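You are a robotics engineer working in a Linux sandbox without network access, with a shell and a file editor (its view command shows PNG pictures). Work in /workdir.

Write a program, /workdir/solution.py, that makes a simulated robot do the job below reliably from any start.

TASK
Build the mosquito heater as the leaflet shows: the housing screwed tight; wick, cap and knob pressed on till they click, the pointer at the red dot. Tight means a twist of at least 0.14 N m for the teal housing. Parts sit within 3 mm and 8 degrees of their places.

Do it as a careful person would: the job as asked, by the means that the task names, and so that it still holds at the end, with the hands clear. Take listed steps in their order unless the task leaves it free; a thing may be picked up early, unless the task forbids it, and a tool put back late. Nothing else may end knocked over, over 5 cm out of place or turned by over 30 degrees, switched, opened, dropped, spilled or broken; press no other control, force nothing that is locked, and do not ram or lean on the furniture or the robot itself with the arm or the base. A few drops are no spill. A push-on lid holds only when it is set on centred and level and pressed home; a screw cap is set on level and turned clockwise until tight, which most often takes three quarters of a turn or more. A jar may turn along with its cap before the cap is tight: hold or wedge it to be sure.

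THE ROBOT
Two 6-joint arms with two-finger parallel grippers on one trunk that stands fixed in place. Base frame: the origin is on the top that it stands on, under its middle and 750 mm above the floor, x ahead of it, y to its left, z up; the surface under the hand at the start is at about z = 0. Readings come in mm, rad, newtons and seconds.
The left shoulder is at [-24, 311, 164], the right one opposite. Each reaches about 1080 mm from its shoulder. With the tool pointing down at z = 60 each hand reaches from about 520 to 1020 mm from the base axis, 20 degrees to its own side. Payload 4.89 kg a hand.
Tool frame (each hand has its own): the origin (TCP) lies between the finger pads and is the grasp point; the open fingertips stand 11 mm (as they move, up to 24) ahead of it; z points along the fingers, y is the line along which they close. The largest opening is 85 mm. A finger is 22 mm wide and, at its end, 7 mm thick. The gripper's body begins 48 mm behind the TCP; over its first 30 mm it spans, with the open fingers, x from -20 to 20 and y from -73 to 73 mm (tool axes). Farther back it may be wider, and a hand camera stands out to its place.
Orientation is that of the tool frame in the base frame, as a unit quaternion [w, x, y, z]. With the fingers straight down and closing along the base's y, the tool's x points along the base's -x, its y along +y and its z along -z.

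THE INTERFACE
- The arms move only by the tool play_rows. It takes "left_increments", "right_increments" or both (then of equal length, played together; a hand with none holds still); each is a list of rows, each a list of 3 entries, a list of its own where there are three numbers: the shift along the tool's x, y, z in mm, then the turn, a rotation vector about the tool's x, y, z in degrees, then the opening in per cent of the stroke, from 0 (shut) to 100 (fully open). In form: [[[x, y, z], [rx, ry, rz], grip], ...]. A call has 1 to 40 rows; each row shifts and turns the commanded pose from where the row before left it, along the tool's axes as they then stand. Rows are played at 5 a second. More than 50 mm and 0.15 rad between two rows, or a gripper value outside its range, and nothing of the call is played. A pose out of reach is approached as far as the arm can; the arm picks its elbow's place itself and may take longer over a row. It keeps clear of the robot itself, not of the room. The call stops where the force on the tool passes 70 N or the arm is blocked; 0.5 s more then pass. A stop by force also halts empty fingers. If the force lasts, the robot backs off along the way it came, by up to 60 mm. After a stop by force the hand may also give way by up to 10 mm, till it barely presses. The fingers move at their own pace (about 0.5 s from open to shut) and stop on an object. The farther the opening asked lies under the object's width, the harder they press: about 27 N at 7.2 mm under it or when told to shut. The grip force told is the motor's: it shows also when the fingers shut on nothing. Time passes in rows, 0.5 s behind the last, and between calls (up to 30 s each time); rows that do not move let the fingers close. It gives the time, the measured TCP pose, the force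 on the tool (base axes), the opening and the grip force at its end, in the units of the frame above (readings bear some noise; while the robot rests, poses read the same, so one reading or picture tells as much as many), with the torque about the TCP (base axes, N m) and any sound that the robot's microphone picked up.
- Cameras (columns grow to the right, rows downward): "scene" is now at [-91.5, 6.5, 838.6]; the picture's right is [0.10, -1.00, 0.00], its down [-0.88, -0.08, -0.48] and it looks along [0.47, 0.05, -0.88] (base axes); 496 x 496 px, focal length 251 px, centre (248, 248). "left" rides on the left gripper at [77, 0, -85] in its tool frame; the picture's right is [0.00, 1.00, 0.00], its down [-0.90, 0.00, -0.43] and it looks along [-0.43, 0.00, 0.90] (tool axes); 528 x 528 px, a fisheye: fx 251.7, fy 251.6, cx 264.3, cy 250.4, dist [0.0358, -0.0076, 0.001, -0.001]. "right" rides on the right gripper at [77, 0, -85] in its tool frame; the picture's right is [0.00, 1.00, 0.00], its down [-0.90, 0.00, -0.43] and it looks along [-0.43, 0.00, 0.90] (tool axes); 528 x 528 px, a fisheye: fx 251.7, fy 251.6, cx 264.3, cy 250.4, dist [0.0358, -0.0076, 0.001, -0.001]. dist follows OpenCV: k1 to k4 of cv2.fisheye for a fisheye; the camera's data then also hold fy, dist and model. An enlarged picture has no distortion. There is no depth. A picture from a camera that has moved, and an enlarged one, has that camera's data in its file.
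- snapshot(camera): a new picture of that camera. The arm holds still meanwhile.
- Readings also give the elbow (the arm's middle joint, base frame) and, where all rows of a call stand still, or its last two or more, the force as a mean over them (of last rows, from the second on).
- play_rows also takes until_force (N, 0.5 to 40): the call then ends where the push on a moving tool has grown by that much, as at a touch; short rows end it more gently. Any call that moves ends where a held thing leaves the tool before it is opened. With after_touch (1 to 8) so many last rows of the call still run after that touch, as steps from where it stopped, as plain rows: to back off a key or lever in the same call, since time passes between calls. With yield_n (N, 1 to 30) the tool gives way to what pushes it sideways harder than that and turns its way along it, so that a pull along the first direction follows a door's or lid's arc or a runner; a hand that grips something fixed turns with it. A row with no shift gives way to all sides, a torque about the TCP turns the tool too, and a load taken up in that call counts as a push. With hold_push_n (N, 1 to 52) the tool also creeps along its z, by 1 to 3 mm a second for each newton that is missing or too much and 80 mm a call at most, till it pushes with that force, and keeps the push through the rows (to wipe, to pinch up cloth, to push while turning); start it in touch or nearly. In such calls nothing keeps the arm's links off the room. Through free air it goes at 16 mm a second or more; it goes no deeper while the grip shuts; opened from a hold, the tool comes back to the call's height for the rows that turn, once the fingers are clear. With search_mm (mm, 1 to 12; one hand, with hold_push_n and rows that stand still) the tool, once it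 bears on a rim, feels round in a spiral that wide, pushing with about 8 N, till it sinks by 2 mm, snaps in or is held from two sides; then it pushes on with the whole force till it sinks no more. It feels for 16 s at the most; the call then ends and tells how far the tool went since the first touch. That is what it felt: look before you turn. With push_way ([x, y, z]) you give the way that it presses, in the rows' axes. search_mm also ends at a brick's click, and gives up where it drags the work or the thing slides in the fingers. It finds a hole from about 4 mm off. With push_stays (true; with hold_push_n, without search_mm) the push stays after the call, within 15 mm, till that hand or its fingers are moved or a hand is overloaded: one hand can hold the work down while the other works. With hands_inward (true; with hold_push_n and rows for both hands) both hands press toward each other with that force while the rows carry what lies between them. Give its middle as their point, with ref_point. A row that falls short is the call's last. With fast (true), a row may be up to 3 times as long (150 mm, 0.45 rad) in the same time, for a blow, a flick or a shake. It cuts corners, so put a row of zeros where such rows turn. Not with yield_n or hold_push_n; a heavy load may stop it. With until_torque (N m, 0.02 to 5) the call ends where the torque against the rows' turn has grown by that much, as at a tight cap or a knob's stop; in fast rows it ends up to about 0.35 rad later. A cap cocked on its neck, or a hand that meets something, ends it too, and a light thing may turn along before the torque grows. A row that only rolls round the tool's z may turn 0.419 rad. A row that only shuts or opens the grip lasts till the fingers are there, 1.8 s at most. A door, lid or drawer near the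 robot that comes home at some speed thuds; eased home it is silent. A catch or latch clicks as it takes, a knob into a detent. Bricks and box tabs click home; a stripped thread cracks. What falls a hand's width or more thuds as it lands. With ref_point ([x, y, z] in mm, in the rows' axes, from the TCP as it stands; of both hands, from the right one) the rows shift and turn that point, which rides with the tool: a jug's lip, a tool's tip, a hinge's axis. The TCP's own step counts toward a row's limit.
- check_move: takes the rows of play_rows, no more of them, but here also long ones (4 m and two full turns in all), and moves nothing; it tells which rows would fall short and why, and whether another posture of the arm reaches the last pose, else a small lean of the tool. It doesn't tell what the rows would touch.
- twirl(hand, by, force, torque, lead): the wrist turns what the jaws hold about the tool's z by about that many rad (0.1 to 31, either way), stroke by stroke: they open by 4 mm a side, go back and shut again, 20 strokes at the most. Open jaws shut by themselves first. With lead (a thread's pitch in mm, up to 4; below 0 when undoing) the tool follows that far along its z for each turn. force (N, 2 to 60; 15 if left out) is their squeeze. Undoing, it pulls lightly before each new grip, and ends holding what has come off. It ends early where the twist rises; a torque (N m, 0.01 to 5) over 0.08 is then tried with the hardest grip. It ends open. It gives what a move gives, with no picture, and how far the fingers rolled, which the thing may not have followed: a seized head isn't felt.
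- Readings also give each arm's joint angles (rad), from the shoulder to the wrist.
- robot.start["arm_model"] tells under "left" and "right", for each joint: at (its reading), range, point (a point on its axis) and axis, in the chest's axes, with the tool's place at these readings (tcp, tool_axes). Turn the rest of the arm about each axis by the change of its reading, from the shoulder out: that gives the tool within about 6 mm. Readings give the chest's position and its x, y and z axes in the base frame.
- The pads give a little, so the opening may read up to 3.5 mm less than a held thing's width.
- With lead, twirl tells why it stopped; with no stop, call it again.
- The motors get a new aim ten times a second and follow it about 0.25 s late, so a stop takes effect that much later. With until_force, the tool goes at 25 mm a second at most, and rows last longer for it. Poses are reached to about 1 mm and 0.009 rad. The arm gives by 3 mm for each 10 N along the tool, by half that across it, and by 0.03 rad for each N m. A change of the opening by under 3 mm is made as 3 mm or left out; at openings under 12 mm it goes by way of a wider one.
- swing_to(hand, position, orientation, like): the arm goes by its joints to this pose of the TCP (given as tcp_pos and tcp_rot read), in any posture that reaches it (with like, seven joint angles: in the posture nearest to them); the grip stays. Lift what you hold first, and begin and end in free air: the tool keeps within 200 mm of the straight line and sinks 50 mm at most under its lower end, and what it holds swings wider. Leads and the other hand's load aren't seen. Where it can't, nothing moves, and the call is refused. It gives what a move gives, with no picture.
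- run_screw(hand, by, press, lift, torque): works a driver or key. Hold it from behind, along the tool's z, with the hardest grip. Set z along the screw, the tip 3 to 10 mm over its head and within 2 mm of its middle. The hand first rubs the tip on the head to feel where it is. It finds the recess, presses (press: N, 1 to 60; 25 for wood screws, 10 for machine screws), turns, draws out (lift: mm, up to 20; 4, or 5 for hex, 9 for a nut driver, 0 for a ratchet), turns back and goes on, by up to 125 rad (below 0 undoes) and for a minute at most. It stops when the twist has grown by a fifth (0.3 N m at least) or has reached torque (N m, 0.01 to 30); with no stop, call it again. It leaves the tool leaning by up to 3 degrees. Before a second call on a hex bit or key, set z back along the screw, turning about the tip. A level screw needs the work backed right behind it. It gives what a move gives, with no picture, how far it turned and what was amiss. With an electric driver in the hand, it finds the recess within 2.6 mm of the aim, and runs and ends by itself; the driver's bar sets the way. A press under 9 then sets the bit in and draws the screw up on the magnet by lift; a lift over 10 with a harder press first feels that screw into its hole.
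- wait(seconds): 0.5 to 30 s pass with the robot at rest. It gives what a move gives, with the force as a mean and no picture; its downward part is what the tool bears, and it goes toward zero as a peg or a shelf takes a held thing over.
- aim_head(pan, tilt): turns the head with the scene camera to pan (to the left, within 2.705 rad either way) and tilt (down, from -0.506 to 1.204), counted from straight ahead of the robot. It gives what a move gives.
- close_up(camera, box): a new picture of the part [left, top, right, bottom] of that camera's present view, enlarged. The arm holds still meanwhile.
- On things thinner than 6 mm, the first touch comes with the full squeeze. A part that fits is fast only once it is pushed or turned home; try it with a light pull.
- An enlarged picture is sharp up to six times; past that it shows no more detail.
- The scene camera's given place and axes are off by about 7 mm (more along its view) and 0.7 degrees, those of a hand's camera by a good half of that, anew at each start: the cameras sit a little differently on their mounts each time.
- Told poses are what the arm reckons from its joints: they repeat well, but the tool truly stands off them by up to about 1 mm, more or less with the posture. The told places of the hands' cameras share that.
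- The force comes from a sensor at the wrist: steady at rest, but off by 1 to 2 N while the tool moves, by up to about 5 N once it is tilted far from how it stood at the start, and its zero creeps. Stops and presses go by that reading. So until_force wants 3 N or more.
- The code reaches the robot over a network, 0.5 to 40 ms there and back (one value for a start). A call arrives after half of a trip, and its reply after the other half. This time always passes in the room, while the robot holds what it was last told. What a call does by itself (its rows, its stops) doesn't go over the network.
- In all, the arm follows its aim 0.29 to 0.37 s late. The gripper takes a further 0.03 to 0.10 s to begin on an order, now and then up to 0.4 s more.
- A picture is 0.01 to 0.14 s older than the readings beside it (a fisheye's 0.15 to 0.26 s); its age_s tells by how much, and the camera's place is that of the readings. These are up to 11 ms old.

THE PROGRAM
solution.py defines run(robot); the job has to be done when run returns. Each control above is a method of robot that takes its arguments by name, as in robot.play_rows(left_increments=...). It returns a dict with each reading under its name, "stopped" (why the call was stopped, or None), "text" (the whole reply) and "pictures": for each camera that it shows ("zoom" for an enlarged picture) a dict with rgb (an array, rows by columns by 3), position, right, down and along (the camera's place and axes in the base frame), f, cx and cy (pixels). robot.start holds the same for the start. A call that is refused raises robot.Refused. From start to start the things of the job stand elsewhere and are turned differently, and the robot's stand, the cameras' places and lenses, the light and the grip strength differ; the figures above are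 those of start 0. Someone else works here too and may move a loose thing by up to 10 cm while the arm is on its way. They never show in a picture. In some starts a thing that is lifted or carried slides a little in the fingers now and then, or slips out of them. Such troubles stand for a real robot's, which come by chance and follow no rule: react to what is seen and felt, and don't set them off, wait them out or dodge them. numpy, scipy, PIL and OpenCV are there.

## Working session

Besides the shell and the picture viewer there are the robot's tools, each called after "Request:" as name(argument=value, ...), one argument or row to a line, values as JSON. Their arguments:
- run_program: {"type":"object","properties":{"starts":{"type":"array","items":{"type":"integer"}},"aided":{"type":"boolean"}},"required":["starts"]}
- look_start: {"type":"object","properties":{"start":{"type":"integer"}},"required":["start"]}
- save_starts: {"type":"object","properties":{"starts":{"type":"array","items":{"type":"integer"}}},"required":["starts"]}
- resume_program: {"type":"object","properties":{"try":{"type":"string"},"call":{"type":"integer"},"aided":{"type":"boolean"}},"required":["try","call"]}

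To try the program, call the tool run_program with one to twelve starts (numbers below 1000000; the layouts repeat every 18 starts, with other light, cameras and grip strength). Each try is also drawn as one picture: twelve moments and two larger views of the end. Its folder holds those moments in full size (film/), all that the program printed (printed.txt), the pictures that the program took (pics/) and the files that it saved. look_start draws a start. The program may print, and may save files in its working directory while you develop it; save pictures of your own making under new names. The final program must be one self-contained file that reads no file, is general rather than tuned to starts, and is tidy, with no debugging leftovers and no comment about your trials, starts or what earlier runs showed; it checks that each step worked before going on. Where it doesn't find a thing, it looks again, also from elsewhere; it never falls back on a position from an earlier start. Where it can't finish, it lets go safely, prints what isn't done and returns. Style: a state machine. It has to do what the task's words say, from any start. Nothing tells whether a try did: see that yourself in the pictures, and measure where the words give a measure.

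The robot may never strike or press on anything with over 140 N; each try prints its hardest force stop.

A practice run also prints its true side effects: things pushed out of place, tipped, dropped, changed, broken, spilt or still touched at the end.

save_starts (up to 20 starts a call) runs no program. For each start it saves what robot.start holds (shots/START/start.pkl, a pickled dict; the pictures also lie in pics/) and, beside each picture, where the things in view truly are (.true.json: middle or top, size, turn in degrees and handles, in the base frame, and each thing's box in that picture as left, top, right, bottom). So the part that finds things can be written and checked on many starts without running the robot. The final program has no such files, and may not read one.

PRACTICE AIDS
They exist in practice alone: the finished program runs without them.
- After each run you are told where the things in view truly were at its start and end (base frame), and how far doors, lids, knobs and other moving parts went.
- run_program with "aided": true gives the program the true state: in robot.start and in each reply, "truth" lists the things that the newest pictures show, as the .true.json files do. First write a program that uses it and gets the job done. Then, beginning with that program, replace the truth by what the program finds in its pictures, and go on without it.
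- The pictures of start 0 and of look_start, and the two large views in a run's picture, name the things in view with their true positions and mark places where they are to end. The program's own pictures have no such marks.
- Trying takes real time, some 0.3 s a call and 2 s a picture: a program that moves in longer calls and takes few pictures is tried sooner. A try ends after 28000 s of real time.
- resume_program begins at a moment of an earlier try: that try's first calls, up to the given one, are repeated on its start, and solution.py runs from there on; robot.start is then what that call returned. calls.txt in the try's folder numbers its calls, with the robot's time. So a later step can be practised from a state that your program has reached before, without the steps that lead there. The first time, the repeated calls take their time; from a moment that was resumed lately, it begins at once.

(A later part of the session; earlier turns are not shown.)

Request:
run_program(
  starts=[2,10,13,14,0,4,5,6,7,8,9,11],
  aided=true,
)

```text
start 2: the program ran to its end; ended at 770 s after 408 calls; force stops 0; side effects: none; picture: runs/032_start2/film.png
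truly, at the start (base frame, mm): heater foot middle [137.0, 17.0, 19.0], turned -96.0 degrees; yellow refill middle [34.0, 227.0, 33.0], turned -92.0 degrees; heat shield middle [42.0, -251.0, 14.0], turned -90.0 degrees; teal housing middle [109.0, 210.0, 42.0], turned -92.0 degrees; vented cap middle [117.0, -185.0, 20.0], turned -90.0 degrees; timer knob middle [117.0, -260.0, 13.0], turned -20.0 degrees; laundry tray middle [560.0, -10.0, 20.0], turned -90.0 degrees; red t-shirt middle [552.0, 140.0, 23.0], its own corners (two of the hem, then the upper outer ends) [[636.0, 108.0, 7.0], [553.0, 95.0, 26.0], [521.0, 187.0, 6.0], [629.0, 24.0, 6.0]], the middle of its top edge [461.0, 146.0, 8.0], 25% lying open; yellow long-sleeved t-shirt middle [565.0, -156.0, 24.0], its own corners (two of the hem, then the upper outer ends) [[627.0, -116.0, 9.0], [631.0, -157.0, 6.0], [601.0, -235.0, 8.0], [488.0, -148.0, 6.0]], the middle of its top edge [589.0, -239.0, 6.0], 18% lying open; heater leaflet middle [310.0, -10.0, 133.0], turned -90.0 degrees; folded teal t-shirt middle [305.0, -598.0, 31.0], turned -89.0 degrees; folded teal t-shirt middle [313.0, -593.0, 10.0], turned -91.0 degrees
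truly, at the end (base frame, mm): heater foot middle [149.0, 1.0, 19.0], turned -95.0 degrees; teal housing middle [152.0, 35.0, 62.0], turned -90.0 degrees; vented cap middle [152.0, 35.0, 110.0], turned -60.0 degrees; timer knob middle [145.0, -39.0, 32.0], turned -95.0 degrees; heater leaflet middle [310.0, -10.0, 133.0], turned -90.0 degrees; heater parts tray middle [82.0, -216.0, 6.0], turned -90.0 degrees; refill tray middle [73.0, 191.0, 27.0], turned -92.0 degrees
refill, carry: it is no longer between the fingers
wick, carry: it is no longer between the fingers
The heater is built.

start 10: the program ran to its end; ended at 649 s after 350 calls; force stops 0; side effects: none; picture: runs/032_start10/film.png
truly, at the start (base frame, mm): heater foot middle [136.0, -11.0, 19.0], turned -90.0 degrees; yellow refill middle [61.0, 242.0, 33.0], turned -100.0 degrees; clay heating ring middle [111.0, -109.0, 8.0], turned 88.0 degrees; teal housing middle [132.0, 215.0, 42.0], turned -100.0 degrees; vented cap middle [125.0, -180.0, 20.0], turned -90.0 degrees; timer knob middle [125.0, -255.0, 13.0], turned -20.0 degrees; yellow long-sleeved t-shirt middle [565.0, -156.0, 24.0], its own corners (two of the hem, then the upper outer ends) [[627.0, -116.0, 9.0], [631.0, -156.0, 6.0], [601.0, -235.0, 8.0], [488.0, -148.0, 6.0]], the middle of its top edge [589.0, -238.0, 6.0], 18% lying open; red t-shirt middle [552.0, 140.0, 23.0], its own corners (two of the hem, then the upper outer ends) [[636.0, 108.0, 7.0], [553.0, 95.0, 26.0], [521.0, 188.0, 6.0], [629.0, 24.0, 6.0]], the middle of its top edge [461.0, 146.0, 8.0], 25% lying open; laundry tray middle [560.0, -10.0, 20.0], turned -90.0 degrees; heater leaflet middle [311.0, -8.0, 133.0], turned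 -90.0 degrees; folded teal t-shirt middle [305.0, -598.0, 31.0], turned -89.0 degrees; folded teal t-shirt middle [314.0, -593.0, 10.0], turned -91.0 degrees
truly, at the end (base frame, mm): heater foot middle [135.0, -11.0, 19.0], turned -91.0 degrees; teal housing middle [136.0, 23.0, 62.0], turned -101.0 degrees; vented cap middle [136.0, 23.0, 110.0], turned 111.0 degrees; timer knob middle [135.0, -51.0, 32.0], turned -91.0 degrees; heater leaflet middle [311.0, -8.0, 133.0], turned -90.0 degrees; heater parts tray middle [90.0, -210.0, 6.0], turned -90.0 degrees; refill tray middle [94.0, 200.0, 27.0], turned -100.0 degrees
wick, carry: it is no longer between the fingers
cap, carry: it is no longer between the fingers
The heater is built.

start 13: the program ran to its end; ended at 722 s after 369 calls; force stops 0; side effects: none; picture: runs/032_start13/film.png
truly, at the start (base frame, mm): heater foot middle [102.0, 1.0, 19.0], turned -85.0 degrees; yellow refill middle [7.0, 233.0, 33.0], turned -91.0 degrees; clay heating ring middle [33.0, -186.0, 13.0], turned -87.0 degrees; heat shield middle [37.0, -261.0, 14.0], turned -87.0 degrees; teal housing middle [81.0, 216.0, 42.0], turned -91.0 degrees; vented cap middle [108.0, -192.0, 20.0], turned -87.0 degrees; timer knob middle [112.0, -267.0, 13.0], turned -17.0 degrees; heater leaflet middle [310.0, -10.0, 133.0], turned -90.0 degrees; yellow long-sleeved t-shirt middle [565.0, -156.0, 24.0], its own corners (two of the hem, then the upper outer ends) [[627.0, -116.0, 9.0], [631.0, -156.0, 6.0], [601.0, -235.0, 8.0], [488.0, -148.0, 6.0]], the middle of its top edge [589.0, -238.0, 6.0], 18% lying open; folded teal t-shirt middle [305.0, -598.0, 31.0], turned -89.0 degrees; laundry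 tray middle [560.0, -10.0, 20.0], turned -90.0 degrees; folded teal t-shirt middle [314.0, -593.0, 10.0], turned -91.0 degrees; red t-shirt middle [552.0, 140.0, 23.0], its own corners (two of the hem, then the upper outer ends) [[636.0, 108.0, 7.0], [553.0, 95.0, 26.0], [521.0, 188.0, 6.0], [629.0, 24.0, 6.0]], the middle of its top edge [461.0, 146.0, 8.0], 25% lying open
truly, at the end (base frame, mm): heater foot middle [132.0, 12.0, 19.0], turned -88.0 degrees; teal housing middle [130.0, 46.0, 62.0], turned -94.0 degrees; vented cap middle [130.0, 46.0, 110.0], turned -57.0 degrees; timer knob middle [133.0, -28.0, 32.0], turned -88.0 degrees; heater leaflet middle [310.0, -10.0, 133.0], turned -90.0 degrees; heater parts tray middle [75.0, -224.0, 6.0], turned -87.0 degrees; refill tray middle [46.0, 197.0, 27.0], turned -91.0 degrees
wick, carry: it is no longer between the fingers
shield, carry: it is no longer between the fingers
shield, approach: it is not where it was seen
shield, approach: it is not where it was seen
The heater is built.

start 14: the program ran to its end; ended at 685 s after 371 calls; force stops 0; side effects: none; picture: runs/032_start14/film.png
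truly, at the start (base frame, mm): heater foot middle [139.0, 17.0, 19.0], turned -94.0 degrees; yellow refill middle [57.0, 263.0, 33.0], turned -93.0 degrees; clay heating ring middle [0.0, -170.0, 13.0], turned -92.0 degrees; heat shield middle [-3.0, -245.0, 14.0], turned -92.0 degrees; teal housing middle [131.0, 244.0, 42.0], turned -93.0 degrees; vented cap middle [75.0, -184.0, 20.0], turned -92.0 degrees; timer knob middle [72.0, -259.0, 13.0], turned -22.0 degrees; red t-shirt middle [552.0, 140.0, 23.0], its own corners (two of the hem, then the upper outer ends) [[636.0, 108.0, 7.0], [553.0, 95.0, 26.0], [521.0, 188.0, 6.0], [629.0, 24.0, 6.0]], the middle of its top edge [461.0, 146.0, 8.0], 25% lying open; laundry tray middle [560.0, -10.0, 20.0], turned -90.0 degrees; yellow long-sleeved t-shirt middle [565.0, -156.0, 24.0], its own corners (two of the hem, then the upper outer ends) [[627.0, -116.0, 9.0], [631.0, -156.0, 6.0], [601.0, -235.0, 8.0], [488.0, -148.0, 6.0]], the middle of its top edge [589.0, -238.0, 6.0], 18% lying open; heater leaflet middle [309.0, -10.0, 133.0], turned -90.0 degrees; folded teal t-shirt middle [305.0, -598.0, 31.0], turned -89.0 degrees; folded teal t-shirt middle [314.0, -593.0, 10.0], turned -91.0 degrees
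truly, at the end (base frame, mm): heater foot middle [133.0, 19.0, 19.0], turned -103.0 degrees; teal housing middle [141.0, 52.0, 62.0], turned -103.0 degrees; vented cap middle [141.0, 52.0, 110.0], turned -118.0 degrees; timer knob middle [124.0, -20.0, 32.0], turned -103.0 degrees; heater leaflet middle [309.0, -10.0, 133.0], turned -90.0 degrees; heater parts tray middle [39.0, -212.0, 6.0], turned -92.0 degrees; refill tray middle [95.0, 226.0, 27.0], turned -93.0 degrees
refill, carry: it is no longer between the fingers
refill, approach: it is not where it was seen
refill, approach: it is not where it was seen
ring, carry: it is no longer between the fingers
The heater is built.

start 0: the program ran to its end; ended at 686 s after 370 calls; force stops 0; side effects: none; picture: runs/032_start0/film.png
truly, at the start (base frame, mm): heater foot middle [118.0, -28.0, 19.0], turned -90.0 degrees; yellow refill middle [17.0, 225.0, 33.0], turned -92.0 degrees; clay heating ring middle [37.0, -183.0, 13.0], turned -91.0 degrees; heat shield middle [40.0, -240.0, 14.0], turned -176.0 degrees; teal housing middle [91.0, 207.0, 42.0], turned -92.0 degrees; vented cap middle [111.0, -194.0, 20.0], turned -91.0 degrees; timer knob middle [110.0, -269.0, 13.0], turned -21.0 degrees; folded teal t-shirt middle [305.0, -598.0, 31.0], turned -89.0 degrees; heater leaflet middle [310.0, -10.0, 133.0], turned -90.0 degrees; folded teal t-shirt middle [314.0, -593.0, 10.0], turned -91.0 degrees; yellow long-sleeved t-shirt middle [565.0, -156.0, 24.0], its own corners (two of the hem, then the upper outer ends) [[627.0, -116.0, 9.0], [631.0, -156.0, 6.0], [601.0, -235.0, 8.0], [488.0, -148.0, 6.0]], the middle of its top edge [589.0, -238.0, 6.0], 18% lying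 open; laundry tray middle [560.0, -10.0, 20.0], turned -90.0 degrees; red t-shirt middle [552.0, 140.0, 23.0], its own corners (two of the hem, then the upper outer ends) [[636.0, 108.0, 7.0], [553.0, 95.0, 26.0], [521.0, 188.0, 6.0], [629.0, 24.0, 6.0]], the middle of its top edge [461.0, 146.0, 8.0], 25% lying open
truly, at the end (base frame, mm): heater foot middle [137.0, -27.0, 19.0], turned -92.0 degrees; teal housing middle [138.0, 7.0, 62.0], turned -93.0 degrees; vented cap middle [138.0, 7.0, 110.0], turned -121.0 degrees; timer knob middle [136.0, -67.0, 32.0], turned -92.0 degrees; heater leaflet middle [310.0, -10.0, 133.0], turned -90.0 degrees; heater parts tray middle [76.0, -223.0, 6.0], turned -91.0 degrees; refill tray middle [56.0, 188.0, 27.0], turned -92.0 degrees
wick, carry: it is no longer between the fingers
shield, approach: it is not where it was seen
shield, carry: it is no longer between the fingers
The heater is built.

start 4: the program ran to its end; ended at 938 s after 411 calls; force stops 0; side effects: none; picture: runs/032_start4/film.png
truly, at the start (base frame, mm): heater foot middle [109.0, -23.0, 19.0], turned -105.0 degrees; yellow refill middle [6.0, 256.0, 33.0], turned -95.0 degrees; clay heating ring middle [52.0, -181.0, 13.0], turned -88.0 degrees; teal housing middle [79.0, 234.0, 42.0], turned -95.0 degrees; vented cap middle [127.0, -189.0, 20.0], turned -88.0 degrees; timer knob middle [129.0, -264.0, 13.0], turned -18.0 degrees; heater leaflet middle [309.0, -1.0, 133.0], turned -90.0 degrees; yellow long-sleeved t-shirt middle [565.0, -156.0, 24.0], its own corners (two of the hem, then the upper outer ends) [[627.0, -116.0, 9.0], [631.0, -157.0, 6.0], [601.0, -235.0, 8.0], [488.0, -148.0, 6.0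]], the middle of its top edge [589.0, -239.0, 6.0], 18% lying open; laundry tray middle [560.0, -10.0, 20.0], turned -90.0 degrees; red t-shirt middle [552.0, 140.0, 23.0], its own corners (two of the hem, then the upper outer ends) [[636.0, 108.0, 7.0], [553.0, 95.0, 26.0], [521.0, 187.0, 6.0], [629.0, 24.0, 6.0]], the middle of its top edge [461.0, 146.0, 8.0], 25% lying open
truly, at the end (base frame, mm): heater foot middle [129.0, -22.0, 19.0], turned -105.0 degrees; yellow refill middle [138.0, 11.0, 52.0], turned -137.0 degrees; clay heating ring middle [52.0, -181.0, 13.0], turned -88.0 degrees; heat shield middle [54.0, -256.0, 14.0], turned -88.0 degrees; wick middle [73.0, 46.0, 7.0], turned -81.0 degrees; teal housing middle [79.0, 235.0, 42.0], turned -96.0 degrees; vented cap middle [127.0, -189.0, 20.0], turned -88.0 degrees; timer knob middle [129.0, -264.0, 13.0], turned -18.0 degrees; heater leaflet middle [309.0, -1.0, 133.0], turned -90.0 degrees; heater parts tray middle [93.0, -220.0, 6.0], turned -88.0 degrees; refill tray middle [42.0, 218.0, 27.0], turned -96.0 degrees
refill, approach: it is not where it was seen
wick, carry: it is no longer between the fingers
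Not done: wick, housing, ring, shield, cap, knob.

start 5: the program ran to its end; ended at 588 s after 333 calls; force stops 0; side effects: none; picture: runs/032_start5/film.png
truly, at the start (base frame, mm): heater foot middle [113.0, -7.0, 19.0], turned -89.0 degrees; yellow refill middle [28.0, 239.0, 33.0], turned -92.0 degrees; clay heating ring middle [5.0, -199.0, 13.0], turned -83.0 degrees; heat shield middle [14.0, -274.0, 14.0], turned -83.0 degrees; wick middle [26.0, 164.0, 48.0], turned -92.0 degrees; teal housing middle [102.0, 222.0, 42.0], turned -92.0 degrees; vented cap middle [81.0, -200.0, 20.0], turned -83.0 degrees; timer knob middle [89.0, -275.0, 13.0], turned -13.0 degrees; heater leaflet middle [310.0, -10.0, 133.0], turned -90.0 degrees; laundry tray middle [560.0, -10.0, 20.0], turned -90.0 degrees; folded teal t-shirt middle [305.0, -598.0, 31.0], turned -89.0 degrees; yellow long-sleeved t-shirt middle [565.0, -156.0, 24.0], its own corners (two of the hem, then the upper outer ends) [[627.0, -116.0, 9.0], [631.0, -156.0, 6.0], [601.0, -235.0, 8.0], [488.0, -148.0, 6.0]], the middle of its top edge [589.0, -238.0, 6.0], 18% lying open; folded teal t-shirt middle [314.0, -593.0, 10.0], turned -91.0 degrees; red t-shirt middle [552.0, 140.0, 23.0], its own corners (two of the hem, then the upper outer ends) [[636.0, 108.0, 7.0], [553.0, 95.0, 26.0], [521.0, 188.0, 6.0], [629.0, 24.0, 6.0]], the middle of its top edge [461.0, 146.0, 8.0], 25% lying open
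truly, at the end (base frame, mm): heater foot middle [135.0, -10.0, 19.0], turned -96.0 degrees; yellow refill middle [138.0, 25.0, 52.0], turned -52.0 degrees; clay heating ring middle [138.0, 25.0, 107.0], turned -56.0 degrees; heat shield middle [138.0, 24.0, 108.0], turned 128.0 degrees; wick middle [138.0, 25.0, 74.0], turned -99.0 degrees; teal housing middle [138.0, 24.0, 62.0], turned -98.0 degrees; vented cap middle [138.0, 24.0, 110.0], turned -128.0 degrees; timer knob middle [131.0, -49.0, 32.0], turned -96.0 degrees; heater leaflet middle [310.0, -10.0, 133.0], turned -90.0 degrees; heater parts tray middle [49.0, -234.0, 6.0], turned -83.0 degrees; refill tray middle [67.0, 202.0, 27.0], turned -92.0 degrees
refill, approach: it is not where it was seen
refill, carry: it is no longer between the fingers
ring, carry: it is no longer between the fingers
The heater is built.

start 6: the program ran to its end; ended at 774 s after 421 calls; force stops 0; side effects: none; picture: runs/032_start6/film.png
truly, at the start (base frame, mm): heater foot middle [125.0, -22.0, 19.0], turned -90.0 degrees; yellow refill middle [33.0, 264.0, 33.0], turned -96.0 degrees; heat shield middle [31.0, -237.0, 14.0], turned -91.0 degrees; teal housing middle [106.0, 241.0, 42.0], turned -96.0 degrees; vented cap middle [107.0, -173.0, 20.0], turned -91.0 degrees; timer knob middle [106.0, -248.0, 13.0], turned -21.0 degrees; heater leaflet middle [309.0, -1.0, 133.0], turned -90.0 degrees; laundry tray middle [560.0, -10.0, 20.0], turned -90.0 degrees; yellow long-sleeved t-shirt middle [565.0, -156.0, 24.0], its own corners (two of the hem, then the upper outer ends) [[627.0, -116.0, 9.0], [631.0, -157.0, 6.0], [601.0, -235.0, 8.0], [488.0, -148.0, 6.0]], the middle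 of its top edge [589.0, -239.0, 6.0], 18% lying open; red t-shirt middle [552.0, 140.0, 23.0], its own corners (two of the hem, then the upper outer ends) [[636.0, 108.0, 7.0], [553.0, 95.0, 26.0], [521.0, 187.0, 6.0], [629.0, 24.0, 6.0]], the middle of its top edge [461.0, 146.0, 8.0], 25% lying open
truly, at the end (base frame, mm): heater foot middle [122.0, -20.0, 19.0], turned -95.0 degrees; teal housing middle [125.0, 14.0, 62.0], turned -100.0 degrees; vented cap middle [125.0, 14.0, 110.0], turned -121.0 degrees; timer knob middle [118.0, -60.0, 32.0], turned -95.0 degrees; heater leaflet middle [309.0, -1.0, 133.0], turned -90.0 degrees; heater parts tray middle [71.0, -203.0, 6.0], turned -91.0 degrees; refill tray middle [70.0, 225.0, 27.0], turned -96.0 degrees
refill, approach: it is not where it was seen
refill, carry: it is no longer between the fingers
refill, carry: it is no longer between the fingers
shield, carry: it is no longer between the fingers
knob, insert: there is no room to put it on as it is held
The heater is built.

start 7: the program ran to its end; ended at 687 s after 379 calls; force stops 0; side effects: none; picture: runs/032_start7/film.png
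truly, at the start (base frame, mm): heater foot middle [125.0, -9.0, 19.0], turned -89.0 degrees; yellow refill middle [0.0, 232.0, 33.0], turned -90.0 degrees; clay heating ring middle [16.0, -158.0, 13.0], turned -94.0 degrees; heat shield middle [11.0, -233.0, 14.0], turned -94.0 degrees; wick middle [0.0, 157.0, 48.0], turned -90.0 degrees; teal housing middle [75.0, 217.0, 42.0], turned -90.0 degrees; vented cap middle [91.0, -173.0, 20.0], turned -94.0 degrees; timer knob middle [86.0, -248.0, 13.0], turned -24.0 degrees; folded teal t-shirt middle [305.0, -598.0, 31.0], turned -89.0 degrees; heater leaflet middle [310.0, -10.0, 133.0], turned -90.0 degrees; folded teal t-shirt middle [314.0, -593.0, 10.0], turned -91.0 degrees; laundry tray middle [560.0, -10.0, 20.0], turned -90.0 degrees; yellow long-sleeved t-shirt middle [565.0, -156.0, 24.0], its own corners (two of the hem, then the upper outer ends) [[627.0, -116.0, 9.0], [631.0, -156.0, 6.0], [601.0, -235.0, 8.0], [488.0, -148.0, 6.0]], the middle of its top edge [589.0, -238.0, 6.0], 18% lying open; red t-shirt middle [552.0, 140.0, 23.0], its own corners (two of the hem, then the upper outer ends) [[636.0, 108.0, 7.0], [553.0, 95.0, 26.0], [521.0, 188.0, 6.0], [629.0, 24.0, 6.0]], the middle of its top edge [461.0, 146.0, 8.0], 25% lying open
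truly, at the end (base frame, mm): heater foot middle [122.0, -6.0, 19.0], turned -88.0 degrees; yellow refill middle [121.0, 27.0, 52.0], turned -49.0 degrees; clay heating ring middle [121.0, 28.0, 107.0], turned 5.0 degrees; heat shield middle [121.0, 28.0, 108.0], turned -64.0 degrees; teal housing middle [121.0, 28.0, 62.0], turned -89.0 degrees; vented cap middle [121.0, 28.0, 110.0], turned -49.0 degrees; timer knob middle [123.0, -46.0, 32.0], turned -88.0 degrees; heater leaflet middle [310.0, -10.0, 133.0], turned -90.0 degrees; heater parts tray middle [54.0, -201.0, 6.0], turned -94.0 degrees; refill tray middle [40.0, 197.0, 27.0], turned -90.0 degrees
refill, carry: it is no longer between the fingers
ring, carry: it is no longer between the fingers
The heater is built.

start 8: the program ran to its end; ended at 964 s after 511 calls; force stops 0; side effects: none; picture: runs/032_start8/film.png
truly, at the start (base frame, mm): heater foot middle [130.0, -32.0, 19.0], turned -89.0 degrees; yellow refill middle [73.0, 243.0, 33.0], turned -90.0 degrees; clay heating ring middle [10.0, -184.0, 13.0], turned -90.0 degrees; heat shield middle [10.0, -259.0, 14.0], turned -90.0 degrees; teal housing middle [148.0, 227.0, 42.0], turned -90.0 degrees; vented cap middle [85.0, -194.0, 20.0], turned -90.0 degrees; timer knob middle [85.0, -269.0, 13.0], turned -20.0 degrees; heater leaflet middle [310.0, -10.0, 133.0], turned -90.0 degrees; laundry tray middle [560.0, -10.0, 20.0], turned -90.0 degrees; yellow long-sleeved t-shirt middle [565.0, -156.0, 24.0], its own corners (two of the hem, then the upper outer ends) [[627.0, -116.0, 9.0], [631.0, -156.0, 6.0], [601.0, -235.0, 8.0], [488.0, -148.0, 6.0]], the middle of its top edge [589.0, -238.0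, 6.0], 18% lying open; folded teal t-shirt middle [305.0, -598.0, 31.0], turned -89.0 degrees; folded teal t-shirt middle [314.0, -593.0, 10.0], turned -91.0 degrees; red t-shirt middle [552.0, 140.0, 23.0], its own corners (two of the hem, then the upper outer ends) [[636.0, 108.0, 7.0], [553.0, 95.0, 26.0], [521.0, 188.0, 6.0], [629.0, 24.0, 6.0]], the middle of its top edge [461.0, 146.0, 8.0], 25% lying open
truly, at the end (base frame, mm): heater foot middle [126.0, -31.0, 19.0], turned -96.0 degrees; teal housing middle [129.0, 3.0, 62.0], turned -98.0 degrees; vented cap middle [129.0, 3.0, 110.0], turned -120.0 degrees; timer knob middle [122.0, -71.0, 32.0], turned -96.0 degrees; heater leaflet middle [310.0, -10.0, 133.0], turned -90.0 degrees; heater parts tray middle [50.0, -224.0, 6.0], turned -90.0 degrees; refill tray middle [112.0, 208.0, 27.0], turned -91.0 degrees
refill, carry: it is no longer between the fingers
knob, approach: it is not where it was seen
knob, carry: it is no longer between the fingers
knob, approach: it is not where it was seen
knob, approach: it is not where it was seen
knob, approach: it is not where it was seen
The heater is built.

start 9: the program ran to its end; ended at 739 s after 373 calls; force stops 0; side effects: none; picture: runs/032_start9/film.png
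truly, at the start (base frame, mm): heater foot middle [126.0, -18.0, 19.0], turned -100.0 degrees; yellow refill middle [33.0, 243.0, 33.0], turned -103.0 degrees; clay heating ring middle [35.0, -156.0, 13.0], turned -88.0 degrees; heat shield middle [11.0, -216.0, 14.0], turned -12.0 degrees; teal housing middle [102.0, 212.0, 42.0], turned -103.0 degrees; vented cap middle [110.0, -164.0, 20.0], turned -88.0 degrees; timer knob middle [113.0, -239.0, 13.0], turned -18.0 degrees; laundry tray middle [560.0, -10.0, 20.0], turned -90.0 degrees; yellow long-sleeved t-shirt middle [565.0, -156.0, 24.0], its own corners (two of the hem, then the upper outer ends) [[627.0, -116.0, 9.0], [631.0, -156.0, 6.0], [601.0, -235.0, 8.0], [488.0, -148.0, 6.0]], the middle of its top edge [589.0, -238.0, 6.0], 18% lying open; red t-shirt middle [552.0, 140.0, 23.0], its own corners (two of the hem, then the upper outer ends) [[636.0, 108.0, 7.0], [553.0, 95.0, 26.0], [521.0, 188.0, 6.0], [629.0, 24.0, 6.0]], the middle of its top edge [461.0, 146.0, 8.0], 25% lying open; heater leaflet middle [310.0, -10.0, 133.0], turned -90.0 degrees; folded teal t-shirt middle [305.0, -598.0, 31.0], turned -89.0 degrees; folded teal t-shirt middle [314.0, -593.0, 10.0], turned -91.0 degrees; heater parts tray middle [76.0, -195.0, 6.0], turned -88.0 degrees
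truly, at the end (base frame, mm): heater foot middle [126.0, -18.0, 19.0], turned -102.0 degrees; teal housing middle [133.0, 15.0, 62.0], turned -104.0 degrees; vented cap middle [133.0, 15.0, 110.0], turned -57.0 degrees; timer knob middle [118.0, -57.0, 32.0], turned -102.0 degrees; heater leaflet middle [310.0, -10.0, 133.0], turned -90.0 degrees; heater parts tray middle [76.0, -195.0, 6.0], turned -88.0 degrees; refill tray middle [64.0, 201.0, 27.0], turned -103.0 degrees
wick, carry: it is no longer between the fingers
shield, carry: it is no longer between the fingers
The heater is built.

start 11: the program ran to its end; ended at 854 s after 426 calls; force stops 0; side effects: none; picture: runs/032_start11/film.png
truly, at the start (base frame, mm): heater foot middle [117.0, -13.0, 19.0], turned -87.0 degrees; yellow refill middle [50.0, 242.0, 33.0], turned -100.0 degrees; clay heating ring middle [5.0, -151.0, 13.0], turned -89.0 degrees; heat shield middle [6.0, -226.0, 14.0], turned -89.0 degrees; teal housing middle [121.0, 214.0, 42.0], turned -100.0 degrees; vented cap middle [80.0, -160.0, 20.0], turned -89.0 degrees; timer knob middle [81.0, -235.0, 13.0], turned -19.0 degrees; folded teal t-shirt middle [305.0, -598.0, 31.0], turned -89.0 degrees; laundry tray middle [560.0, -10.0, 20.0], turned -90.0 degrees; red t-shirt middle [552.0, 140.0, 23.0], its own corners (two of the hem, then the upper outer ends) [[636.0, 108.0, 7.0], [553.0, 95.0, 26.0], [521.0, 188.0, 6.0], [629.0, 24.0, 6.0]], the middle of its top edge [461.0, 146.0, 8.0], 25% lying open; folded teal t-shirt middle [314.0, -593.0, 10.0], turned -91.0 degrees; yellow long-sleeved t-shirt middle [565.0, -156.0, 24.0], its own corners (two of the hem, then the upper outer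 ends) [[627.0, -116.0, 9.0], [631.0, -156.0, 6.0], [601.0, -235.0, 8.0], [488.0, -148.0, 6.0]], the middle of its top edge [589.0, -238.0, 6.0], 18% lying open; heater leaflet middle [310.0, -10.0, 133.0], turned -90.0 degrees
truly, at the end (base frame, mm): heater foot middle [135.0, -11.0, 19.0], turned -93.0 degrees; clay heating ring middle [113.0, -11.0, 32.0], turned -19.0 degrees; heat shield middle [6.0, -226.0, 14.0], turned -89.0 degrees; wick middle [137.0, 23.0, 74.0], turned -118.0 degrees; teal housing middle [137.0, 23.0, 62.0], turned -107.0 degrees; vented cap middle [80.0, -160.0, 20.0], turned -89.0 degrees; timer knob middle [81.0, -235.0, 13.0], turned -19.0 degrees; heater leaflet middle [310.0, -10.0, 133.0], turned -90.0 degrees; refill tray middle [83.0, 201.0, 27.0], turned -100.0 degrees; heater parts tray middle [45.0, -191.0, 6.0], turned -89.0 degrees
wick, carry: it is no longer between the fingers
ring, carry: it is no longer between the fingers
Not done: ring, shield, cap, knob.
```

```bash
cd /workdir && cat mk.sh && ./mk.sh final && wc -l solution.py && awk 'length>120 {print FILENAME": "FNR}' solution.py && python3 -m pyflakes solution.py 2>&1 | head; sed -n 1,330p solution.py
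```

```text
#!/bin/bash
# mk.sh [run-folder call [extra.py]]: development build;  mk.sh final: clean build
if [ "$1" = final ]; then cat src/[a-e]_*.py > solution.py; else
cat src/[a-e]_*.py src/z_debug.py > solution.py
if [ -n "$2" ]; then python3 -c "import pickle;print('CALL=$2');print('BLOB=',repr(pickle.load(open('runs/$1/states.pkl','rb'))[$2]))" >> solution.py; fi
if [ -n "$3" ]; then cat $3 >> solution.py; fi
fi
python3 -c "import solution"
1895 solution.py
python3.13: No module named pyflakes
"""Builds the mosquito heater in the leaflet's order with two arms.

Things are found by fitting their outlines to pictures of the hand cameras,
which are first calibrated on the heater's foot. A state machine then takes
each part through: find, pick, carry, insert, fasten, inspect.
Lengths are in mm, angles in degrees, poses are 4 x 4 matrices in the base frame.
"""
import itertools
from dataclasses import dataclass, field, replace
from enum import Enum, auto

import cv2
import numpy as np
from scipy.optimize import least_squares
from scipy.spatial.transform import Rotation

X, Y, Z = np.eye(3)


class Setback(Exception):
    """A step did not work out; the state machine decides how to go on."""


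# ---------------------------------------------------------------- geometry

def pose(place=(0, 0, 0), turn=np.eye(3)):
    """Pose(s) from place(s) and rotation matrix or matrices."""
    place = np.asarray(place, float)
    out = np.zeros(np.broadcast_shapes(place.shape[:-1], turn.shape[:-2]) + (4, 4))
    out[..., :3, :3], out[..., :3, 3], out[..., 3, 3] = turn, place, 1
    return out


def about(axis, degrees):
    return Rotation.from_rotvec(np.multiply.outer(np.radians(degrees), axis)).as_matrix()


def shifted(frame, by):
    return pose(by) @ frame


def to_world(frame, points):
    return points @ np.swapaxes(frame[..., :3, :3], -1, -2) + frame[..., None, :3, 3]


def to_local(frame, points):
    return (points - frame[:3, 3]) @ frame[:3, :3]


def point_of(frame, point):
    return frame[..., :3, 3] + frame[..., :3, :3] @ point


def apart(a, b):
    """Level distance between points."""
    return np.linalg.norm(np.asarray(a)[..., :2] - np.asarray(b)[..., :2], axis=-1)


def unit(vectors):
    return vectors / (np.linalg.norm(vectors, axis=-1, keepdims=True) + 1e-12)


def heading(vector):
    return np.degrees(np.arctan2(vector[..., 1], vector[..., 0]))


def lean(frame):
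    """Angle between a frame's z and the vertical."""
    return float(np.degrees(np.arccos(np.clip(frame[2, 2], -1, 1))))


def wrapped(degrees):
    return (degrees + 180) % 360 - 180


def grid(*axes):
    return np.stack(np.meshgrid(*axes, indexing="ij"), -1).reshape(-1, len(axes))


# ------------------------------------------------------- the things' shapes

def line_marks(start, end, count):
    """Edge samples (point, tangent) along a straight line."""
    start, end = np.array(start, float), np.array(end, float)
    return [(start + (end - start) * (i + 0.5) / count, unit(end - start)) for i in range(count)]


def circle_marks(middle, radius, count):
    turns = about(Z, np.arange(count) * 360 / count)
    return [(np.add(middle, radius * t[:, 0]), t[:, 1]) for t in turns]


def square_marks(half, height, count):
    return [mark for t in about(Z, [0, 90, 180, 270])
            for mark in line_marks(t @ (half, -half, height), t @ (half, half, height), count)]


STANDING, LYING, UPSIDE_DOWN = 0, 90, 180


@dataclass
class Shape:
    """A thing in its own frame: z along its axis, from its underside."""
    colour: str
    tubes: list = field(default_factory=list)   # (inner radius, outer radius, from z, to z)
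    rims: list = field(default_factory=list)    # circular edges (radius, z)
    marks: list = field(default_factory=list)   # other edges (point, tangent)
    shoulder: float = 0                         # radius to which the top of the last tube is rounded

    @property
    def radius(self):
        return max(tube[1] for tube in self.tubes)

    @property
    def height(self):
        return max(self.tubes[-1][3] + self.shoulder, *(z for _, z in self.rims))

    @property
    def middle(self):
        return self.height / 2 * Z

    @property
    def reach(self):
        """Radius of the ball around its middle that holds it."""
        return float(np.hypot(self.radius, self.height / 2))

    @property
    def ways(self):
        """The leans at which it can rest."""
        return (STANDING, LYING, UPSIDE_DOWN) if self.tubes[-1][1] > self.height / 4 else (STANDING, LYING)

    def skin(self):
        """Points on its flanks and along its axis."""
        return np.array([point + z * Z for _, outer, low, high in self.tubes
                         for z in np.linspace(low, high, int((high - low) / 15) + 2)
                         for point in [0 * X, *(about(Z, np.arange(0, 360, 30)) @ (outer * X))]])

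    def stacked(self, other, z):
        """This shape with another on its axis at height z."""
        return Shape(self.colour,
                     self.tubes + [(a, b, z + low, z + high) for a, b, low, high in other.tubes],
                     self.rims + [(r, z + h) for r, h in other.rims], self.marks)


# The foot's frame has its origin under the collar and its x toward the dial.
DECK = 24.0
SHAFT = np.array([74.0, 0.0, DECK])
RED_DOT = SHAFT - 20 * Y
FOOT_MIDDLE = np.array([34.0, 0.0, DECK / 2])
FOOT_HALF = np.array([68.0, 30.0, DECK / 2])
DIAL = Shape("white", marks=circle_marks(RED_DOT, 3, 16) + circle_marks(SHAFT + 9 * Z, 3, 12)
             + [mark for t in about(Z, [20, 70, 120, 170, 220]) for side in (-0.6, 0.6)
                for mark in line_marks(SHAFT + t @ (17.3, side, 0), SHAFT + t @ (20.7, side, 0), 3)])
FOOT = replace(DIAL, tubes=[(20.8, 24.3, DECK, 36)], rims=[(20.8, 35.8), (21.6, 37), (23.6, 37), (24.3, 36)])

TRAY_HALF, TRAY_FLOOR, TRAY_RIM = 85.0, 5.0, 11.0
TRAY = Shape("grey", marks=square_marks(TRAY_HALF, TRAY_RIM, 12)
             + square_marks(TRAY_HALF - 4, TRAY_RIM, 6))
HOLDER_RADIUS, HOLDER_TOP, HOLDER_FLOOR = 14.0, 54.0, 8.0

# The leaflet's frame lies in the middle of its lower edge, with x toward its back.
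LEAFLET_HALF, LEAFLET_LENGTH, LEAFLET_LEAN = 210.0, 297.0, about(Y, 27)
LEAFLET = Shape("white", marks=line_marks(-LEAFLET_HALF * Y, LEAFLET_HALF * Y, 30)
                + [mark for y in (-LEAFLET_HALF, LEAFLET_HALF)
                   for mark in line_marks(y * Y, y * Y + LEAFLET_LEAN @ (100 * Z), 8)])


@dataclass(eq=False)
class Part:
    name: str
    shape: Shape
    width: float        # where it is gripped
    tips: float         # height on the part that the fingertips reach down to
    entry: float = 0    # height of its underside over the table where it starts to engage,
    rest: float = 0     # where it comes to rest,
    seat: float = 0     # and where it is home
    doubt: float = 0    # it may seem so much higher and still count as resting
    fastening: str = ""     # the state that follows once it rests there


PARTS = [
    Part("refill", Shape("yellow", [(0, 20.2, 0.5, 38), (0, 15, 38, 44), (4.1, 9, 46, 56)],
                         [(20.1, 0.5), (20.2, 17), (20.2, 35), (9, 46), (9, 56), (5.1, 56), (4.1, 55)]),
         width=40.4, tips=18, entry=37, rest=24, seat=24, doubt=4),
    Part("wick", Shape("dark", [(0, 3.5, 0, 46), (0, 7.5, 46, 55), (0, 3.5, 55, 79)],
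                       [(3.4, 0.8), (7.5, 45.8), (7.1, 55), (3.5, 55), (3.5, 79), (2.5, 80)]),
         width=7, tips=57, entry=80, rest=35, seat=34, doubt=8, fastening="press"),
    Part("housing", Shape("teal", [(25, 29, 0, 70.5), (4.35, 25.3, 70.5, 73.5)],
                          [(29, 0), (25.5, 0), (29, 70.5), (25.3, 70.5), (25.3, 73.5), (24.3, 74.5),
                           (5.35, 74.5), (4.35, 73.5)]),
         width=58, tips=46, entry=44, rest=30.5, seat=24.5, doubt=2.5, fastening="screw"),
    Part("ring", Shape("clay", [(4.35, 11, 0, 15)],
                       [(11, 0), (5.35, 0), (4.35, 1), (11, 15), (10, 16), (5.35, 16), (4.35, 15)]),
         width=22, tips=3, entry=114, rest=99, seat=99, doubt=4),
    Part("shield", Shape("grey", [(11.8, 14.85, 0, 17.2)],
                         [(14.85, 0), (12.6, 0), (11.8, 0.8), (14.85, 17.6), (14.45, 18), (12.6, 18),
                          (11.8, 17.2)]),
         width=29.7, tips=3, entry=115, rest=99, seat=99, doubt=4),
    Part("cap", Shape("white", [(25.5, 29.1, 0, 26), (8, 27.5, 26, 27.5)],
                      [(29.1, 0), (26, 0), (27.55, 27.5), (8, 30)]),
         width=58, tips=6, entry=99, rest=96.5, seat=95, doubt=1.5, fastening="press"),
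    Part("knob", Shape("dark", [(3.3, 13.85, 0, 10), (0, 13.57, 10, 14.2)],
                       [(13.85, 0), (4.2, 0), (3.3, 0.9)], shoulder=1.8),
         width=28, tips=3, entry=33, rest=25.5, seat=24, doubt=3.5, fastening="point"),
]
REFILL, WICK, HOUSING, RING, SHIELD, CAP, KNOB = PARTS
COLLAR = Part("collar", FOOT, width=48.6, tips=DECK + 3)

POINTER_CORNERS = [(0.85, -1.45, 16.1), (12.2, -1.45, 16.1), (12.2, 1.45, 16.1), (0.85, 1.45, 16.1)]
POINTER = Shape("white", marks=[mark for i, count in enumerate((2, 10, 2, 10))
                                for mark in line_marks(POINTER_CORNERS[i - 1], POINTER_CORNERS[i], count)])
POINTED_KNOB = replace(KNOB.shape, marks=POINTER.marks)


# ------------------------------------------------------------------ vision

class View:
    """An enlarged picture of a hand camera, with the camera's mounting error taken out."""

    def __init__(self, picture, mount):
        axes = np.column_stack([picture[k] for k in ("right", "down", "along")])
        self.told = pose(picture["position"], Rotation.from_matrix(axes).as_matrix())
        self.mount = mount
        self.focal = picture["f"]
        self.centre = np.array([picture["cx"], picture["cy"]]) - 0.5
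        self.rgb = np.asarray(picture["rgb"], np.float32)
        self.tone = np.sqrt(self.rgb + 4)
        self.free = np.ones(self.rgb.shape[:2], np.float32)
        self._edges, self._colours = {}, {}

    @property
    def camera(self):
        return self.told @ self.mount

    @property
    def eye(self):
        return self.camera[:3, 3]

    def project(self, points):
        local = to_local(self.camera, points)
        return self.centre + self.focal * local[..., :2] / np.maximum(local[..., 2:], 1)

    def scale(self, point):
        """Pixels per mm at a point."""
        return self.focal / max(to_local(self.camera, point)[2], 30)

    def block(self, points):
        """Leave out what the convex hull of these points covers."""
        hull = cv2.convexHull(np.clip(self.project(points), -5000, 5000).astype(np.int32))
        cv2.fillConvexPoly(self.free, hull, 0)

    @staticmethod
    def sample(image, pixels):
        flat = pixels.reshape(-1, 2).astype(np.float32)
        rows = np.resize(flat, (len(flat) // 4096 + 1, min(len(flat), 4096), 2))
        values = cv2.remap(image, rows, None, cv2.INTER_LINEAR).reshape((-1,) + image.shape[2:])
        return values[:len(flat)].reshape(pixels.shape[:-1] + image.shape[2:])

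    def edges(self, blur):
        """Saturating edge strength, as a vector at twice the gradient's angle."""
        level = max(round(2 * np.log2(blur)), 0)
        if level not in self._edges:
            sigma = 2 ** (level / 2)
            smooth = cv2.GaussianBlur(self.tone, (0, 0), sigma) * sigma / 8
            gx, gy = cv2.Sobel(smooth, -1, 1, 0), cv2.Sobel(smooth, -1, 0, 1)
            xx, yy, xy = (gx * gx).sum(2), (gy * gy).sum(2), (gx * gy).sum(2)
            size = np.sqrt(xx + yy + 1e-9)
            self._edges[level] = np.dstack([xx - yy, 2 * xy]) / (size * (size + 0.35))[..., None]
        return self._edges[level]

    def colour(self, name):
        """Mask of a colour class; the tests are loose, for the light varies."""
        if not self._colours:
            smooth = cv2.GaussianBlur(self.rgb, (0, 0), 1) + 3
            r, g, b = np.moveaxis(smooth, 2, 0)
            grey = smooth.max(2) < 1.45 * smooth.min(2)
            masks = {
                "yellow": (b < 0.36 * g) & (r > 0.95 * g) & (r < 1.7 * g),
                "teal": (g > 1.35 * r) & (b > 1.25 * r),
                "clay": (r > 1.5 * g) & (b > 0.45 * g),
                "red": (r > 1.7 * g) & (b > 0.7 * g),
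                "grey": grey,
                "white": grey & (g > 0.75 * np.median(g)),
                "dark": grey & (g < 1.1 * np.median(g)),
            }
            self._colours = {key: mask.astype(np.float32) for key, mask in masks.items()}
        return self._colours[name]

    def shows(self, name, points):
        return self.sample(self.colour(name), self.project(points))

    def warmth(self, points):
        red, _, blue = np.moveaxis(self.sample(self.rgb, self.project(points)), -1, 0)
        return (red - blue) / (red + blue + 6)


def hidden_by(tubes, points, eye):
    """Which points lie behind the tubes as seen from eye, all in the tubes' frame."""
    way = eye - points
    rise = np.where(np.abs(way[..., 2]) < 1e-6, 1e-6, way[..., 2])
    a = (way[..., :2] ** 2).sum(-1) + 1e-9
    b = (way[..., :2] * points[..., :2]).sum(-1)
    c = (points[..., :2] ** 2).sum(-1)
    hidden = np.zeros(a.shape, bool)
    for inner, outer, low, high in tubes:
        t0, t1 = (low + 0.1 - points[..., 2]) / rise, (high - 0.1 - points[..., 2]) / rise
        t0, t1 = np.maximum(np.minimum(t0, t1), 0), np.minimum(np.maximum(t0, t1), 1)
        near, first, last = (c + t * (2 * b + a * t) for t in (np.clip(-b / a, t0, t1), t0, t1))
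        hidden |= (t1 > t0) & (near < (outer - 0.2) ** 2) & (np.maximum(first, last) > (inner + 0.2) ** 2)
    return hidden


def shoulder_outline(shape, eyes, density):
    """A rounded shoulder shows an edge only where the line of sight grazes it."""
    _, radius, _, z = shape.tubes[-1]
    outward, tangents, _ = about(Z, np.arange(0, 360, 15 / density)).transpose(2, 0, 1)
    core = (radius - shape.shoulder) * outward + z * Z
    normals = unit(np.cross(tangents, eyes[:, None] - core)) * np.sign(eyes[:, None, 2:] - z)
    return core + shape.shoulder * normals, np.broadcast_to(tangents, normals.shape), normals[..., 2] > -0.05


def outline(shape, poses, eye, density=1.0):
    """Edge points, tangents and their visibility for each pose of a shape."""
    marks = list(shape.marks)
    for radius, z in shape.rims:
        marks += circle_marks((0, 0, z), radius, int(density * (10 + 0.8 * radius)))
    marks = np.broadcast_to(np.array(marks, np.float32), (len(poses), len(marks), 2, 3))
    points, tangents = [marks[:, :, 0]], [marks[:, :, 1]]
    eyes = np.einsum("ni,nij->nj", eye - poses[:, :3, 3], poses[:, :3, :3]).astype(np.float32)
    bearing, distance = np.arctan2(eyes[:, 1], eyes[:, 0]), np.hypot(eyes[:, 0], eyes[:, 1])
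```

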